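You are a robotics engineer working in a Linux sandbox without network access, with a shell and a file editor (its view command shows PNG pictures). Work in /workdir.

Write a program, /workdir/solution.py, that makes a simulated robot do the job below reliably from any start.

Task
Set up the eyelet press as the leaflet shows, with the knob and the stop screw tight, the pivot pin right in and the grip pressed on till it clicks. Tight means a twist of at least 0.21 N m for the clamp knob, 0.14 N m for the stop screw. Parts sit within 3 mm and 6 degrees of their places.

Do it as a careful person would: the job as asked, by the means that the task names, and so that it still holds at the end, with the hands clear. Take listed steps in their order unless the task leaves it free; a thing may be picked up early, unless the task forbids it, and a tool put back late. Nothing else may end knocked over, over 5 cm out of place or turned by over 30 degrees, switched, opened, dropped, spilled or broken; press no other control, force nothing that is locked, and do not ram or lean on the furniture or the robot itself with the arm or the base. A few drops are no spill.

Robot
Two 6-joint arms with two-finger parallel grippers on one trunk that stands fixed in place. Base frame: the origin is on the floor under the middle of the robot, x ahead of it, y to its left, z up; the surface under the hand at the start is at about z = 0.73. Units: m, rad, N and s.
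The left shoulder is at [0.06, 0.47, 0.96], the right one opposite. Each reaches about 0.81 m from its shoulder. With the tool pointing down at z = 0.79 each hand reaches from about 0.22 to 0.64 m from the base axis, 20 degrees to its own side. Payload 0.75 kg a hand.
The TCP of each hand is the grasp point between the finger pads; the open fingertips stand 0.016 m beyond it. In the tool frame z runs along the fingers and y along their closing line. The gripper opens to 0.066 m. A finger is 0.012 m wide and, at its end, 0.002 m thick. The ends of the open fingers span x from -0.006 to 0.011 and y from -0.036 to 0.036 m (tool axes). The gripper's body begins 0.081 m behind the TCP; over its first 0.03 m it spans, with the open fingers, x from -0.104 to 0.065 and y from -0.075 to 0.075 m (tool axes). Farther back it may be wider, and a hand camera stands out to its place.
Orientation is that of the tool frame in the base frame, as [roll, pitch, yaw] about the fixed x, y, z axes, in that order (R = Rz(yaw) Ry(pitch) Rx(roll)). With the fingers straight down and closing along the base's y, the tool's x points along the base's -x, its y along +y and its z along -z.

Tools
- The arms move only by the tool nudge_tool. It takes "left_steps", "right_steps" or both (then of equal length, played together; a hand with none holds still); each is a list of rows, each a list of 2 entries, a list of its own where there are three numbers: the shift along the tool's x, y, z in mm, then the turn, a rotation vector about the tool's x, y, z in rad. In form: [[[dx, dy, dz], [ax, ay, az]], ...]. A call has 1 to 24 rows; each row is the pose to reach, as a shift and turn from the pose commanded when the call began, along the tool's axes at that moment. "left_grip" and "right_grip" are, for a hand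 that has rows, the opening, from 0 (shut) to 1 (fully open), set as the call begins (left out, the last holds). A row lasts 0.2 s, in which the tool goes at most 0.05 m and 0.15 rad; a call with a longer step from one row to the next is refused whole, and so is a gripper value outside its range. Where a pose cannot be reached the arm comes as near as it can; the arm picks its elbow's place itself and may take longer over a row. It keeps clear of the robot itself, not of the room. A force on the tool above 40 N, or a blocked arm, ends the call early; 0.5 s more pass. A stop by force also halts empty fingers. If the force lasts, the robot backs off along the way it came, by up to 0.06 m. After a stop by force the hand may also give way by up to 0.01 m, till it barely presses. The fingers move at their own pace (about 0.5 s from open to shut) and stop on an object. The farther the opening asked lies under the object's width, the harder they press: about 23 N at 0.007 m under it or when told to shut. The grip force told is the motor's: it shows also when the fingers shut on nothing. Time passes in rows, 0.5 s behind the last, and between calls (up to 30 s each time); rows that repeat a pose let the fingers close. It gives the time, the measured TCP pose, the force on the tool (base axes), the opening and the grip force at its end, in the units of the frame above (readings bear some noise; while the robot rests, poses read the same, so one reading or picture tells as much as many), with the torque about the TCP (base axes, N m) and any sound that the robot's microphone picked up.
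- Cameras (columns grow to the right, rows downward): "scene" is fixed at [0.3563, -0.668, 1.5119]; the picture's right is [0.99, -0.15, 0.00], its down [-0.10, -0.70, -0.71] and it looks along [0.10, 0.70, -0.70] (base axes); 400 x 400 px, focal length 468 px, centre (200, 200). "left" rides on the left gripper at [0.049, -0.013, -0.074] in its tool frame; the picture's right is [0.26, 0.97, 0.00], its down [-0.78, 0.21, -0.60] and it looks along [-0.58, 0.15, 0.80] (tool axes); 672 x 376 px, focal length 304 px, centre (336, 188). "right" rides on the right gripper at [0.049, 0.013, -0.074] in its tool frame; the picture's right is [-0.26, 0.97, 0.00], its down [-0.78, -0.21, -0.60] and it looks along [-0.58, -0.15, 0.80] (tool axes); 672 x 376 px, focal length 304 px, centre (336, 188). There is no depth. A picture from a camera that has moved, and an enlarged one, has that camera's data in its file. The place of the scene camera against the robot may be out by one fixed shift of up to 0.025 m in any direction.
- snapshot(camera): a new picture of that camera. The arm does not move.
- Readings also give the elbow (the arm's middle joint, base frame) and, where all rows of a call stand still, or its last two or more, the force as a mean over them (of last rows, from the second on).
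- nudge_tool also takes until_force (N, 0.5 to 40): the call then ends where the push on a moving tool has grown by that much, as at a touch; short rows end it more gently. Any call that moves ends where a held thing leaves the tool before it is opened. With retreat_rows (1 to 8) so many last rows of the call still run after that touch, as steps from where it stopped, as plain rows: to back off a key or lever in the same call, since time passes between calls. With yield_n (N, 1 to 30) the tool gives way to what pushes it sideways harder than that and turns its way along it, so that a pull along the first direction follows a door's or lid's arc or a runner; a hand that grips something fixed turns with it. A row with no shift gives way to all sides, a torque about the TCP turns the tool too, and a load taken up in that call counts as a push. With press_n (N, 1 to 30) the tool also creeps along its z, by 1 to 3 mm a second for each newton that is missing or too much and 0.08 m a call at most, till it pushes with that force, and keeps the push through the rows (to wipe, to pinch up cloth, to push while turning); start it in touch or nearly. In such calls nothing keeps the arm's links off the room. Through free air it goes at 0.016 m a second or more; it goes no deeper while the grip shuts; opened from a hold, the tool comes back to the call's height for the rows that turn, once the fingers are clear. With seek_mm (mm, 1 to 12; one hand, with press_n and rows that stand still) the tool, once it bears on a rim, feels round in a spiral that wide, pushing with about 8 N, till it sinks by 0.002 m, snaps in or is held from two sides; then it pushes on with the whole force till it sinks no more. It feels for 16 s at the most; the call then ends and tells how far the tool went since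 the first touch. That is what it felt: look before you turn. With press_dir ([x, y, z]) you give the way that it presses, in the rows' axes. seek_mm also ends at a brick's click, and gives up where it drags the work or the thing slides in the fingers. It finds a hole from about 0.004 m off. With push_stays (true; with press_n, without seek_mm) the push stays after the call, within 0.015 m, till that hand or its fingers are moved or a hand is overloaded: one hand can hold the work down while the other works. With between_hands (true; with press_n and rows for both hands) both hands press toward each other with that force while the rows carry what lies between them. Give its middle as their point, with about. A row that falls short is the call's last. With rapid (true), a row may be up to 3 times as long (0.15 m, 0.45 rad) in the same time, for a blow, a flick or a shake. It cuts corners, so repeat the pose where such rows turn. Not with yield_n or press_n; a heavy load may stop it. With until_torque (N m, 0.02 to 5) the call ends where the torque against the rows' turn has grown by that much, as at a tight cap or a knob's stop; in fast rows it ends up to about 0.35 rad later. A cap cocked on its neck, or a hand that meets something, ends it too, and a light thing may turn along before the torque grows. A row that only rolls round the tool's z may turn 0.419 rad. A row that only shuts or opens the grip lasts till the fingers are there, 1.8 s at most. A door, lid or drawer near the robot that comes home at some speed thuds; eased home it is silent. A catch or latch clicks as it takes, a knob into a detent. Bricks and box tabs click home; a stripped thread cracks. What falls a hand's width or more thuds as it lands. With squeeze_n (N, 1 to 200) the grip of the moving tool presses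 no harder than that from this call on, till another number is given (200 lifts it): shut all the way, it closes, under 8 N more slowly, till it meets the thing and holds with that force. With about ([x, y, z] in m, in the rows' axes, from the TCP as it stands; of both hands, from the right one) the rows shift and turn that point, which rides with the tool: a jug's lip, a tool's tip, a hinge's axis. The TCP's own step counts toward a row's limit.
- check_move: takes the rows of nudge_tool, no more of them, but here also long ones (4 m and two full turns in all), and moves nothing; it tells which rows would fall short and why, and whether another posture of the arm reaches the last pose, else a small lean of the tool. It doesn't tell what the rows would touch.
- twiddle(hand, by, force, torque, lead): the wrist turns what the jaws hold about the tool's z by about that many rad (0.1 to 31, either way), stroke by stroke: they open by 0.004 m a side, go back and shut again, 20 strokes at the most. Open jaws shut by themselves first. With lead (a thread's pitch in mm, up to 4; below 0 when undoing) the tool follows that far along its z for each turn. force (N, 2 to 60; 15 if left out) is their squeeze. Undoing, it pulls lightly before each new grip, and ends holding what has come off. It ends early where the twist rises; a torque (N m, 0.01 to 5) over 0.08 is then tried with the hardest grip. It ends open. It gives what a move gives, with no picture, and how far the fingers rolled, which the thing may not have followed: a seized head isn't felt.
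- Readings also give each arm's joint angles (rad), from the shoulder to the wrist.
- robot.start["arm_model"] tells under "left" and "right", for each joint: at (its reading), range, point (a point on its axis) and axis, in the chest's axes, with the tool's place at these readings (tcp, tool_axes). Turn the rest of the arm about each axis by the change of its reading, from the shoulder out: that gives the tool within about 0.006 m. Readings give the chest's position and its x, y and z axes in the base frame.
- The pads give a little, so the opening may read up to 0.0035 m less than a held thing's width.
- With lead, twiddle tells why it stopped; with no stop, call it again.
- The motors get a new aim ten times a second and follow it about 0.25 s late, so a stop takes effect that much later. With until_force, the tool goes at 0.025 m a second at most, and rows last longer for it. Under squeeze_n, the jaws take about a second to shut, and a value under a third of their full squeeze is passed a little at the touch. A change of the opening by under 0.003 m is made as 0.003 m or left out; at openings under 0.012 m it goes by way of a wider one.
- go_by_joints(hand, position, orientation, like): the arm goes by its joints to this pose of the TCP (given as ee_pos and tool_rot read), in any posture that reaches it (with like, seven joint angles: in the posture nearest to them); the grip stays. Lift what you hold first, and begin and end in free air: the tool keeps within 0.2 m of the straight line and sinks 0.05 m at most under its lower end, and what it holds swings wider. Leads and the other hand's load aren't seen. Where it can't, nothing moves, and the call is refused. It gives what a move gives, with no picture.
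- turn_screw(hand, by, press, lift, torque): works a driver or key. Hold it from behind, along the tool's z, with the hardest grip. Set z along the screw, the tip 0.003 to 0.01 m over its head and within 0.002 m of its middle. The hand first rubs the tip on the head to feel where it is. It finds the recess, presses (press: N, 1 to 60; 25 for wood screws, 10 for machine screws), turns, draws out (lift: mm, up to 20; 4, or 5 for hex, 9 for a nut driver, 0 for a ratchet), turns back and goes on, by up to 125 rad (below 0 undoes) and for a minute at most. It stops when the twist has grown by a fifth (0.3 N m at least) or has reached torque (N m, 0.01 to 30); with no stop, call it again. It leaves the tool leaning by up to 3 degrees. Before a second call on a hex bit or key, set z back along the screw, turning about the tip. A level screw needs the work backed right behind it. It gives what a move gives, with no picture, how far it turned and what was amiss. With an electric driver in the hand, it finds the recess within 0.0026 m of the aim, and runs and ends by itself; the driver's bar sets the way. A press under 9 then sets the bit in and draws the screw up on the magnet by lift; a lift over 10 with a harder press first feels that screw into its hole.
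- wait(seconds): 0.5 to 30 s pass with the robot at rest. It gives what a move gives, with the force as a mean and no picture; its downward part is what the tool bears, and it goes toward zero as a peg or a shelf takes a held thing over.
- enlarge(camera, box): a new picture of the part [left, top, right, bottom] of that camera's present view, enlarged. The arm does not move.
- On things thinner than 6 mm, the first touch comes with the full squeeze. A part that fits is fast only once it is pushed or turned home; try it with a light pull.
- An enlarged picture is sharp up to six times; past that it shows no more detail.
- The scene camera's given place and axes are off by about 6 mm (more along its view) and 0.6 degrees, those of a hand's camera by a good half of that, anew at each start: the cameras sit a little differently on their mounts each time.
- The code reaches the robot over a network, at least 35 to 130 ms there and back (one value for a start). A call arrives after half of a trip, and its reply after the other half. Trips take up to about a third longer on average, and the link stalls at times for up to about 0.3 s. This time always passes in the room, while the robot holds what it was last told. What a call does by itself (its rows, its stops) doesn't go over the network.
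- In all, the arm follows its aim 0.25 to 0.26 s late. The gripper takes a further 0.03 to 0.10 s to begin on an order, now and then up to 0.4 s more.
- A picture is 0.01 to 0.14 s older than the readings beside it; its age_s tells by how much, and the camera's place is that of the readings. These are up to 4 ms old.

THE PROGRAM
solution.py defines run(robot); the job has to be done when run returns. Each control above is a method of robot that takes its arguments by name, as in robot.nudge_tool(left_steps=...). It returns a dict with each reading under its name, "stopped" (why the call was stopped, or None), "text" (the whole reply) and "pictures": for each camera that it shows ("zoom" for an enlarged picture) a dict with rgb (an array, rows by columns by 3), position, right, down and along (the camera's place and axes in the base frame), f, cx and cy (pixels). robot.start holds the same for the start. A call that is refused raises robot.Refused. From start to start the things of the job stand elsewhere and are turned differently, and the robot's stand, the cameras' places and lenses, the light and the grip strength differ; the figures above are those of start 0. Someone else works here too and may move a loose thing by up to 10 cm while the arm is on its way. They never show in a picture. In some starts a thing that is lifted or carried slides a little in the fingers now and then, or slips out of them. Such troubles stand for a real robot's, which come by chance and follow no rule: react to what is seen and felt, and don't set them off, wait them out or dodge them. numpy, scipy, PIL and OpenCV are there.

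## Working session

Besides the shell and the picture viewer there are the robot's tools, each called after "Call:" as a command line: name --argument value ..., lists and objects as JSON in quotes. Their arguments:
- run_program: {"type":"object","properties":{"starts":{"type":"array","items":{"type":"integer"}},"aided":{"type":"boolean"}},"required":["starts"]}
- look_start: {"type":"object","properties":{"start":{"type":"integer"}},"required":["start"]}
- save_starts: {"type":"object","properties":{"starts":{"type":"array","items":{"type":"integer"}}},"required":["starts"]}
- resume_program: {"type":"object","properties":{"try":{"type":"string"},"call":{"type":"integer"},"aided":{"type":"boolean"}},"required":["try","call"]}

Start 0 reads:
time_s: 0.0
left_ee_pos: [0.279, 0.0789, 1.0543]
left_tool_rot: [3.128, -0.009, -3.142]
left_ft_force: [0.4, -0.7, 0.8]
left_torque: [-0.04, -0.01, -0.03]
left_grip_width: 0.0659
left_finger_force: 0.2
left_joint angles: [1.059, 0.326, 0.0, 1.147, 0.002, 1.684, 1.059]
left_elbow: [0.135, 0.3371, 1.2251]
right_ee_pos: [0.3241, -0.1427, 1.025]
right_tool_rot: [-3.133, -0.007, 3.142]
right_ft_force: [0.2, -0.1, 1.2]
right_torque: [-0.05, 0.03, 0.01]
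right_grip_width: 0.0659
right_finger_force: 0.1
right_joint angles: [0.892, 0.22, 0.0, 1.401, 0.002, 1.532, 0.89]
right_elbow: [0.138, -0.374, 1.24]
chest position: [-0.0001, 0.0002, 0.9599]
chest axes: [[1.0, 0.0, 0.0], [0.0, 1.0, 0.0], [0.0, 0.0, 1.0]]
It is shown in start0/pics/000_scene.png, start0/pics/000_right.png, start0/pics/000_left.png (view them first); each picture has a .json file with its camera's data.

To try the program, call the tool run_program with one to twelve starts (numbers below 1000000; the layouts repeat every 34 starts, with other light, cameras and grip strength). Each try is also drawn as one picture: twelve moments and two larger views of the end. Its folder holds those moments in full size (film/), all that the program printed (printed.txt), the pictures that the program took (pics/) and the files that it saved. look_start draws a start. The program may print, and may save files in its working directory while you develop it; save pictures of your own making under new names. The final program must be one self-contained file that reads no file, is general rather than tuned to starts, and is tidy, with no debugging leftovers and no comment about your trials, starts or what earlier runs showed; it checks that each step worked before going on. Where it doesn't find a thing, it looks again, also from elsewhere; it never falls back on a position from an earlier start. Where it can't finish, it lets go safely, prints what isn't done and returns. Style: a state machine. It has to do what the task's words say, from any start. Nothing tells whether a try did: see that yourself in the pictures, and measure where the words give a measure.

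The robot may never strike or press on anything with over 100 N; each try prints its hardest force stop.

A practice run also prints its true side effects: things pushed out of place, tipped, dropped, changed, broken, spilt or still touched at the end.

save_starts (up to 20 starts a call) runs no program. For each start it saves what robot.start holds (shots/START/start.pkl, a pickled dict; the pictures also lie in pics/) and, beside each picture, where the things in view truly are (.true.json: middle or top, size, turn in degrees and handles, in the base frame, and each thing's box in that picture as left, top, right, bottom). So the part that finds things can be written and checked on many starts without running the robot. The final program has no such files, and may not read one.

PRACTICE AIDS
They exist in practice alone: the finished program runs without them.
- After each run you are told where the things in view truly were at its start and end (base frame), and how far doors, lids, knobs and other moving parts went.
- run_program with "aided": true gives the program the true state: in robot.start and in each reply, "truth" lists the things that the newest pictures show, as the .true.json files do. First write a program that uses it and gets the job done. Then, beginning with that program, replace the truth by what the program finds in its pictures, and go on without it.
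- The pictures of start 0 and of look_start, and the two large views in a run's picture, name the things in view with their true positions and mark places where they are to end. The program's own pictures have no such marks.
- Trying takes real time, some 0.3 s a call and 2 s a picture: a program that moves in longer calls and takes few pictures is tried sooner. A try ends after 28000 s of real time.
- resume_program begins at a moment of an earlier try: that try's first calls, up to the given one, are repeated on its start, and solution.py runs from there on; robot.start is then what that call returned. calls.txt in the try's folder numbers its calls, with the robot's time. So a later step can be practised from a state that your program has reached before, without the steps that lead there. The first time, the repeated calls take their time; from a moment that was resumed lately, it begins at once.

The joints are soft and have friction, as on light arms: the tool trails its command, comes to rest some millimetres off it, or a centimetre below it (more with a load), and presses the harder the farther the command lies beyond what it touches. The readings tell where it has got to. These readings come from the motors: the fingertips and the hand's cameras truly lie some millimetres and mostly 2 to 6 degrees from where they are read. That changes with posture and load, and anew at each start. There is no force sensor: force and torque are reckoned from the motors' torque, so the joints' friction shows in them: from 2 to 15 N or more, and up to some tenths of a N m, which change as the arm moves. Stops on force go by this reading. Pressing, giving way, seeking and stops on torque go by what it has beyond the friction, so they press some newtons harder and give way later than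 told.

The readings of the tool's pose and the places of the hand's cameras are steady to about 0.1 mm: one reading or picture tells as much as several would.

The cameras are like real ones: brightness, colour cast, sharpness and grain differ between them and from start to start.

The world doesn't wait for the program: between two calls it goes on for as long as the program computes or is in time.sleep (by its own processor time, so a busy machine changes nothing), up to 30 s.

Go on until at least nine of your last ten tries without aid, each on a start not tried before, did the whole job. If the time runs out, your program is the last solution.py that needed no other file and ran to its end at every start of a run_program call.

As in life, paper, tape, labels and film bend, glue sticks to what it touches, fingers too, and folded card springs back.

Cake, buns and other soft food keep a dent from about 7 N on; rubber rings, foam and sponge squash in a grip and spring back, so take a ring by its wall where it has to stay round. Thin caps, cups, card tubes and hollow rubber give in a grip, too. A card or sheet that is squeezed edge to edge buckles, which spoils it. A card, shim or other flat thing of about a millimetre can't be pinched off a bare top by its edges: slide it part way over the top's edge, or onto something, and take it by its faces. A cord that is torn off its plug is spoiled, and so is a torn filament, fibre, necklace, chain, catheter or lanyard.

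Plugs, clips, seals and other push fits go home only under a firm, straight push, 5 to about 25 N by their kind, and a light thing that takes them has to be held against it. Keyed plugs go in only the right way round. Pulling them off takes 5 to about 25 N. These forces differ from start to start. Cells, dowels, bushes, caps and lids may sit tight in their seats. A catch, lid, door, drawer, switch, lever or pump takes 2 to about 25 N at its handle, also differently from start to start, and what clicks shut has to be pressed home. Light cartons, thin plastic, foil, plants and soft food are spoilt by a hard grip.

```bash
cd /workdir; ls -laR . | head -60; cat start0/pics/*.json; nproc; python3 -c "import sys; print(sys.version)"; pip list 2>/dev/null
```

```text
.:
total 16
drwxr-xr-x  4 agent agent 4096 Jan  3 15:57 .
drwxr-xr-x 22 root  root  4096 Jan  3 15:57 ..
drwxr-xr-x  2 agent agent 4096 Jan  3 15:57 pics
drwxr-xr-x  3 agent agent 4096 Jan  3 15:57 start0

./pics:
total 8
drwxr-xr-x 2 agent agent 4096 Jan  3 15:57 .
drwxr-xr-x 4 agent agent 4096 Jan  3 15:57 ..

./start0:
total 12
drwxr-xr-x 3 agent agent 4096 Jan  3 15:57 .
drwxr-xr-x 4 agent agent 4096 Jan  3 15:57 ..
drwxr-xr-x 2 agent agent 4096 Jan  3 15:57 pics

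./start0/pics:
total 960
drwxr-xr-x 2 agent agent   4096 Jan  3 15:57 .
drwxr-xr-x 3 agent agent   4096 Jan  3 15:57 ..
-rw-r--r-- 1 agent agent    194 Jan  1  1970 000_left.json
-rw-r--r-- 1 agent agent 358987 Jan  1  1970 000_left.png
-rw-r--r-- 1 agent agent    200 Jan  1  1970 000_right.json
-rw-r--r-- 1 agent agent 358479 Jan  1  1970 000_right.png
-rw-r--r-- 1 agent agent    197 Jan  1  1970 000_scene.json
-rw-r--r-- 1 agent agent 239712 Jan  1  1970 000_scene.png
{"position": [0.232, 0.0648, 1.129], "right": [-0.2564, 0.9665, 0.0137], "down": [0.7803, 0.1986, 0.593], "along": [0.5705, 0.1628, -0.805], "f": 304.1, "cx": 336.0, "cy": 188.0, "age_s": 0.112}{"position": [0.2764, -0.1295, 1.1006], "right": [0.2554, 0.9667, -0.0118], "down": [0.7806, -0.199, 0.5926], "along": [0.5706, -0.1606, -0.8054], "f": 304.1, "cx": 336.0, "cy": 188.0, "age_s": 0.095}{"position": [0.3563, -0.668, 1.5119], "right": [0.9892, -0.1466, 0.0], "down": [-0.103, -0.6951, -0.7115], "along": [0.1043, 0.7038, -0.7027], "f": 467.5, "cx": 200.0, "cy": 200.0, "age_s": 0.105}2
3.13.15 (main, Aug  5 2026, 12:25:43) [GCC 15.3.0]
```

View /workdir/start0/pics/000_scene.png

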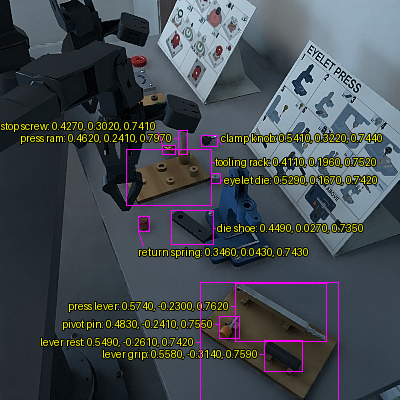

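View /workdir/start0/pics/000_right.png

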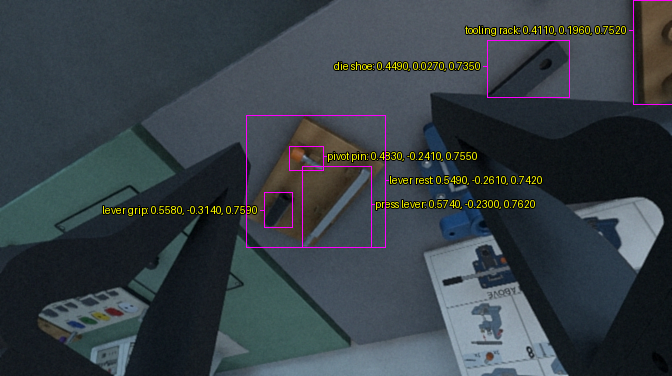

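View /workdir/start0/pics/000_left.png

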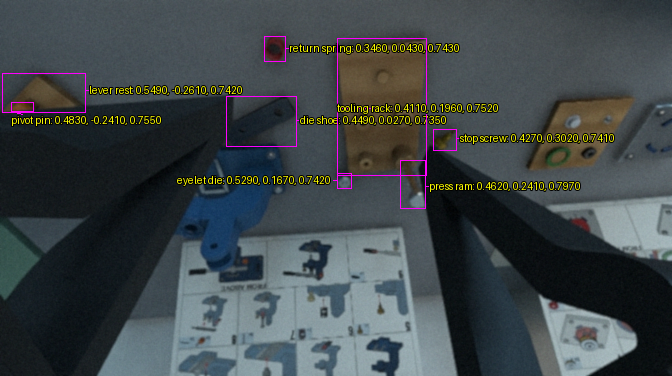

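Call:
save_starts --starts '[0,1,2,3,4,5,6,7,8,9,10,11,12,13,14,15,16,17,18,19]'

```text
shots/0: start.pkl, pics/000_scene.true.json, pics/000_right.true.json, pics/000_left.true.json
shots/1: start.pkl, pics/000_scene.true.json, pics/000_right.true.json, pics/000_left.true.json
shots/2: start.pkl, pics/000_scene.true.json, pics/000_right.true.json, pics/000_left.true.json
shots/3: start.pkl, pics/000_scene.true.json, pics/000_right.true.json, pics/000_left.true.json
shots/4: start.pkl, pics/000_scene.true.json, pics/000_right.true.json, pics/000_left.true.json
shots/5: start.pkl, pics/000_scene.true.json, pics/000_right.true.json, pics/000_left.true.json
shots/6: start.pkl, pics/000_scene.true.json, pics/000_right.true.json, pics/000_left.true.json
shots/7: start.pkl, pics/000_scene.true.json, pics/000_right.true.json, pics/000_left.true.json
shots/8: start.pkl, pics/000_scene.true.json, pics/000_right.true.json, pics/000_left.true.json
shots/9: start.pkl, pics/000_scene.true.json, pics/000_right.true.json, pics/000_left.true.json
shots/10: start.pkl, pics/000_scene.true.json, pics/000_right.true.json, pics/000_left.true.json
shots/11: start.pkl, pics/000_scene.true.json, pics/000_right.true.json, pics/000_left.true.json
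shots/12: start.pkl, pics/000_scene.true.json, pics/000_right.true.json, pics/000_left.true.json
shots/13: start.pkl, pics/000_scene.true.json, pics/000_right.true.json, pics/000_left.true.json
shots/14: start.pkl, pics/000_scene.true.json, pics/000_right.true.json, pics/000_left.true.json
shots/15: start.pkl, pics/000_scene.true.json, pics/000_right.true.json, pics/000_left.true.json
shots/16: start.pkl, pics/000_scene.true.json, pics/000_right.true.json, pics/000_left.true.json
shots/17: start.pkl, pics/000_scene.true.json, pics/000_right.true.json, pics/000_left.true.json
shots/18: start.pkl, pics/000_scene.true.json, pics/000_right.true.json, pics/000_left.true.json
shots/19: start.pkl, pics/000_scene.true.json, pics/000_right.true.json, pics/000_left.true.json
```

```bash
cd /workdir; cat > solution.py <<'EOF'
import numpy as np, pickle
from PIL import Image
def run(robot):
    s = robot.start
    for k,v in s.items():
        if k!='pictures': print(k, v)
    r = robot.enlarge(camera='scene', box=[240,40,400,260])
    print(r['text'])
    print({k:(v if k!='rgb' else v.shape) for k,v in r['pictures']['zoom'].items()})
    for box in ([270,40,350,120],[320,60,400,140],[250,90,330,170],[320,120,400,200],[240,140,320,220],[300,180,380,260],[200,170,290,280],[120,120,230,210],[130,190,220,260],[200,270,340,400]):
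        r = robot.enlarge(camera='scene', box=box)
    r = robot.enlarge(camera='left', box=[160,220,440,376])
    print({k:(v if k!='rgb' else v.shape) for k,v in r['pictures']['zoom'].items()})
EOF
```

```text
(no output)
```

Call:
run_program --starts '[0]' --aided true

```text
start 0: the program ran to its end; ended at 1 s after 12 calls; force stops 0; side effects: none; picture: runs/002_start0/film.png
truly, at the start (base frame, m): die shoe middle [0.449, 0.027, 0.735], turned 37.0 degrees; eyelet die middle [0.529, 0.167, 0.742], turned 111.0 degrees; return spring middle [0.346, 0.043, 0.743], turned 83.0 degrees; press ram middle [0.462, 0.241, 0.797], turned -72.0 degrees; press lever middle [0.574, -0.23, 0.762], turned -171.0 degrees; pivot pin middle [0.483, -0.241, 0.755], turned -46.0 degrees; clamp knob middle [0.541, 0.322, 0.744], turned 20.0 degrees; stop screw middle [0.427, 0.302, 0.741], turned 154.0 degrees; lever grip middle [0.558, -0.314, 0.759], turned -46.0 degrees; tooling rack middle [0.411, 0.196, 0.752], turned -72.0 degrees; lever rest middle [0.549, -0.261, 0.742], turned -46.0 degrees
truly, at the end (base frame, m): die shoe middle [0.449, 0.027, 0.735], turned 37.0 degrees; eyelet die middle [0.529, 0.167, 0.742], turned 111.0 degrees; return spring middle [0.346, 0.043, 0.743], turned 83.0 degrees; press ram middle [0.462, 0.241, 0.797], turned -72.0 degrees; press lever middle [0.574, -0.23, 0.762], turned -171.0 degrees; pivot pin middle [0.483, -0.241, 0.755], turned -46.0 degrees; clamp knob middle [0.541, 0.322, 0.744], turned 20.0 degrees; stop screw middle [0.427, 0.302, 0.741], turned 154.0 degrees; lever grip middle [0.558, -0.314, 0.759], turned -46.0 degrees; tooling rack middle [0.411, 0.196, 0.752], turned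 -72.0 degrees; lever rest middle [0.549, -0.261, 0.742], turned -46.0 degrees
': 'lever grip', 'centre': [0.558, -0.314, 0.759], 'size': [0.022, 0.022, 0.064], 'yaw': -46.0, 'tilt': 89, 'foot_top_z': [0.748, 0.771]}, {'name': 'tooling rack', 'centre': [0.411, 0.196, 0.752], 'size': [0.108, 0.19, 0.044], 'yaw': -72.0, 'tilt': 0, 'foot_top_z': [0.73, 0.774]}, {'name': 'lever rest', 'centre': [0.549, -0.261, 0.742], 'size': [0.21, 0.13, 0.025], 'yaw': -46.0, 'tilt': 0, 'foot_top_z': [0.73, 0.755]}]
arm_model {'left': {'at': [1.05959, 0.32707, 0.0, 1.14668, 0.00105, 1.68372, 1.05872], 'range': [[-3.05433, 3.05433], [-1.81514, 1.22173], [0.0, 0.0], [0.03491, 3.10669], [-3.05433, 3.05433], [-1.8326, 2.19911], [-3.05433, 3.05433]], 'point': [[0.06, 0.47, -0.048], [0.06, 0.47, 0.0], [0.06, 0.47, 0.0], [0.1347, 0.3368, 0.265], [0.2321, 0.1632, 0.2843], [0.2808, 0.0764, 0.294], [0.2799, 0.0778, 0.1893]], 'axis': [[0.0, 0.0, -1.0], [0.8721, 0.4893, 0.0], [0.0, 0.0, 0.0], [0.8721, 0.4893, 0.0], [-0.487, 0.868, -0.0968], [0.8722, 0.4892, -0.0011], [0.0087, -0.0134, 0.9999]], 'slides': [False, False, False, False, False, False, False], 'tcp': [0.2792, 0.079, 0.0943], 'tool_axes': [[-1.0, 0.0001, 0.0079], [0.0002, 0.9999, 0.0134], [-0.0079, 0.0134, -0.9999]]}, 'right': {'at': [0.89151, 0.21956, 0.0, 1.40115, 0.00105, 1.53327, 0.89064], 'range': [[-3.05433, 3.05433], [-1.81514, 1.22173], [0.0, 0.0], [0.03491, 3.10669], [-3.05433, 3.05433], [-1.8326, 2.19911], [-3.05433, 3.05433]], 'point': [[0.06, -0.47, -0.0481], [0.06, -0.47, 0.0], [0.06, -0.47, 0.0], [0.1376, -0.374, 0.2798], [0.2631, -0.2185, 0.2698], [0.3258, -0.1408, 0.2649], [0.3249, -0.1418, 0.1601]], 'axis': [[0.0, 0.0, 1.0], [-0.778, 0.6283, 0.0], [0.0, 0.0, 0.0], [-0.778, 0.6283, 0.0], [0.6275, 0.777, -0.0499], [-0.778, 0.6283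, 0.001], [-0.0086, -0.009, -0.9999]], 'slides': [False, False, False, False, False, False, False], 'tcp': [0.3242, -0.1426, 0.0651], 'tool_axes': [[-1.0, 0.0, 0.0078], [0.0, 1.0, -0.009], [-0.0078, -0.009, -0.9999]]}}
1.82 times; it has an f, cx and cy of its own
{'position': array([ 0.3563, -0.668 ,  1.5119]), 'right': array([ 0.9892, -0.1466,  0.    ]), 'down': array([-0.103 , -0.6951, -0.7115]), 'along': array([ 0.1043,  0.7038, -0.7027]), 'f': 850.0, 'cx': 36.4, 'cy': 290.9, 'age_s': 0.105, 'rgb': (400, 400, 3)}
{'position': array([0.232 , 0.0648, 1.1289]), 'right': array([-0.2565,  0.9665,  0.0139]), 'down': array([0.7799, 0.1984, 0.5936]), 'along': array([ 0.5709,  0.1631, -0.8046]), 'f': 729.9, 'cx': 422.4, 'cy': -75.2, 'age_s': 0.086, 'rgb': (376, 672, 3)}
```

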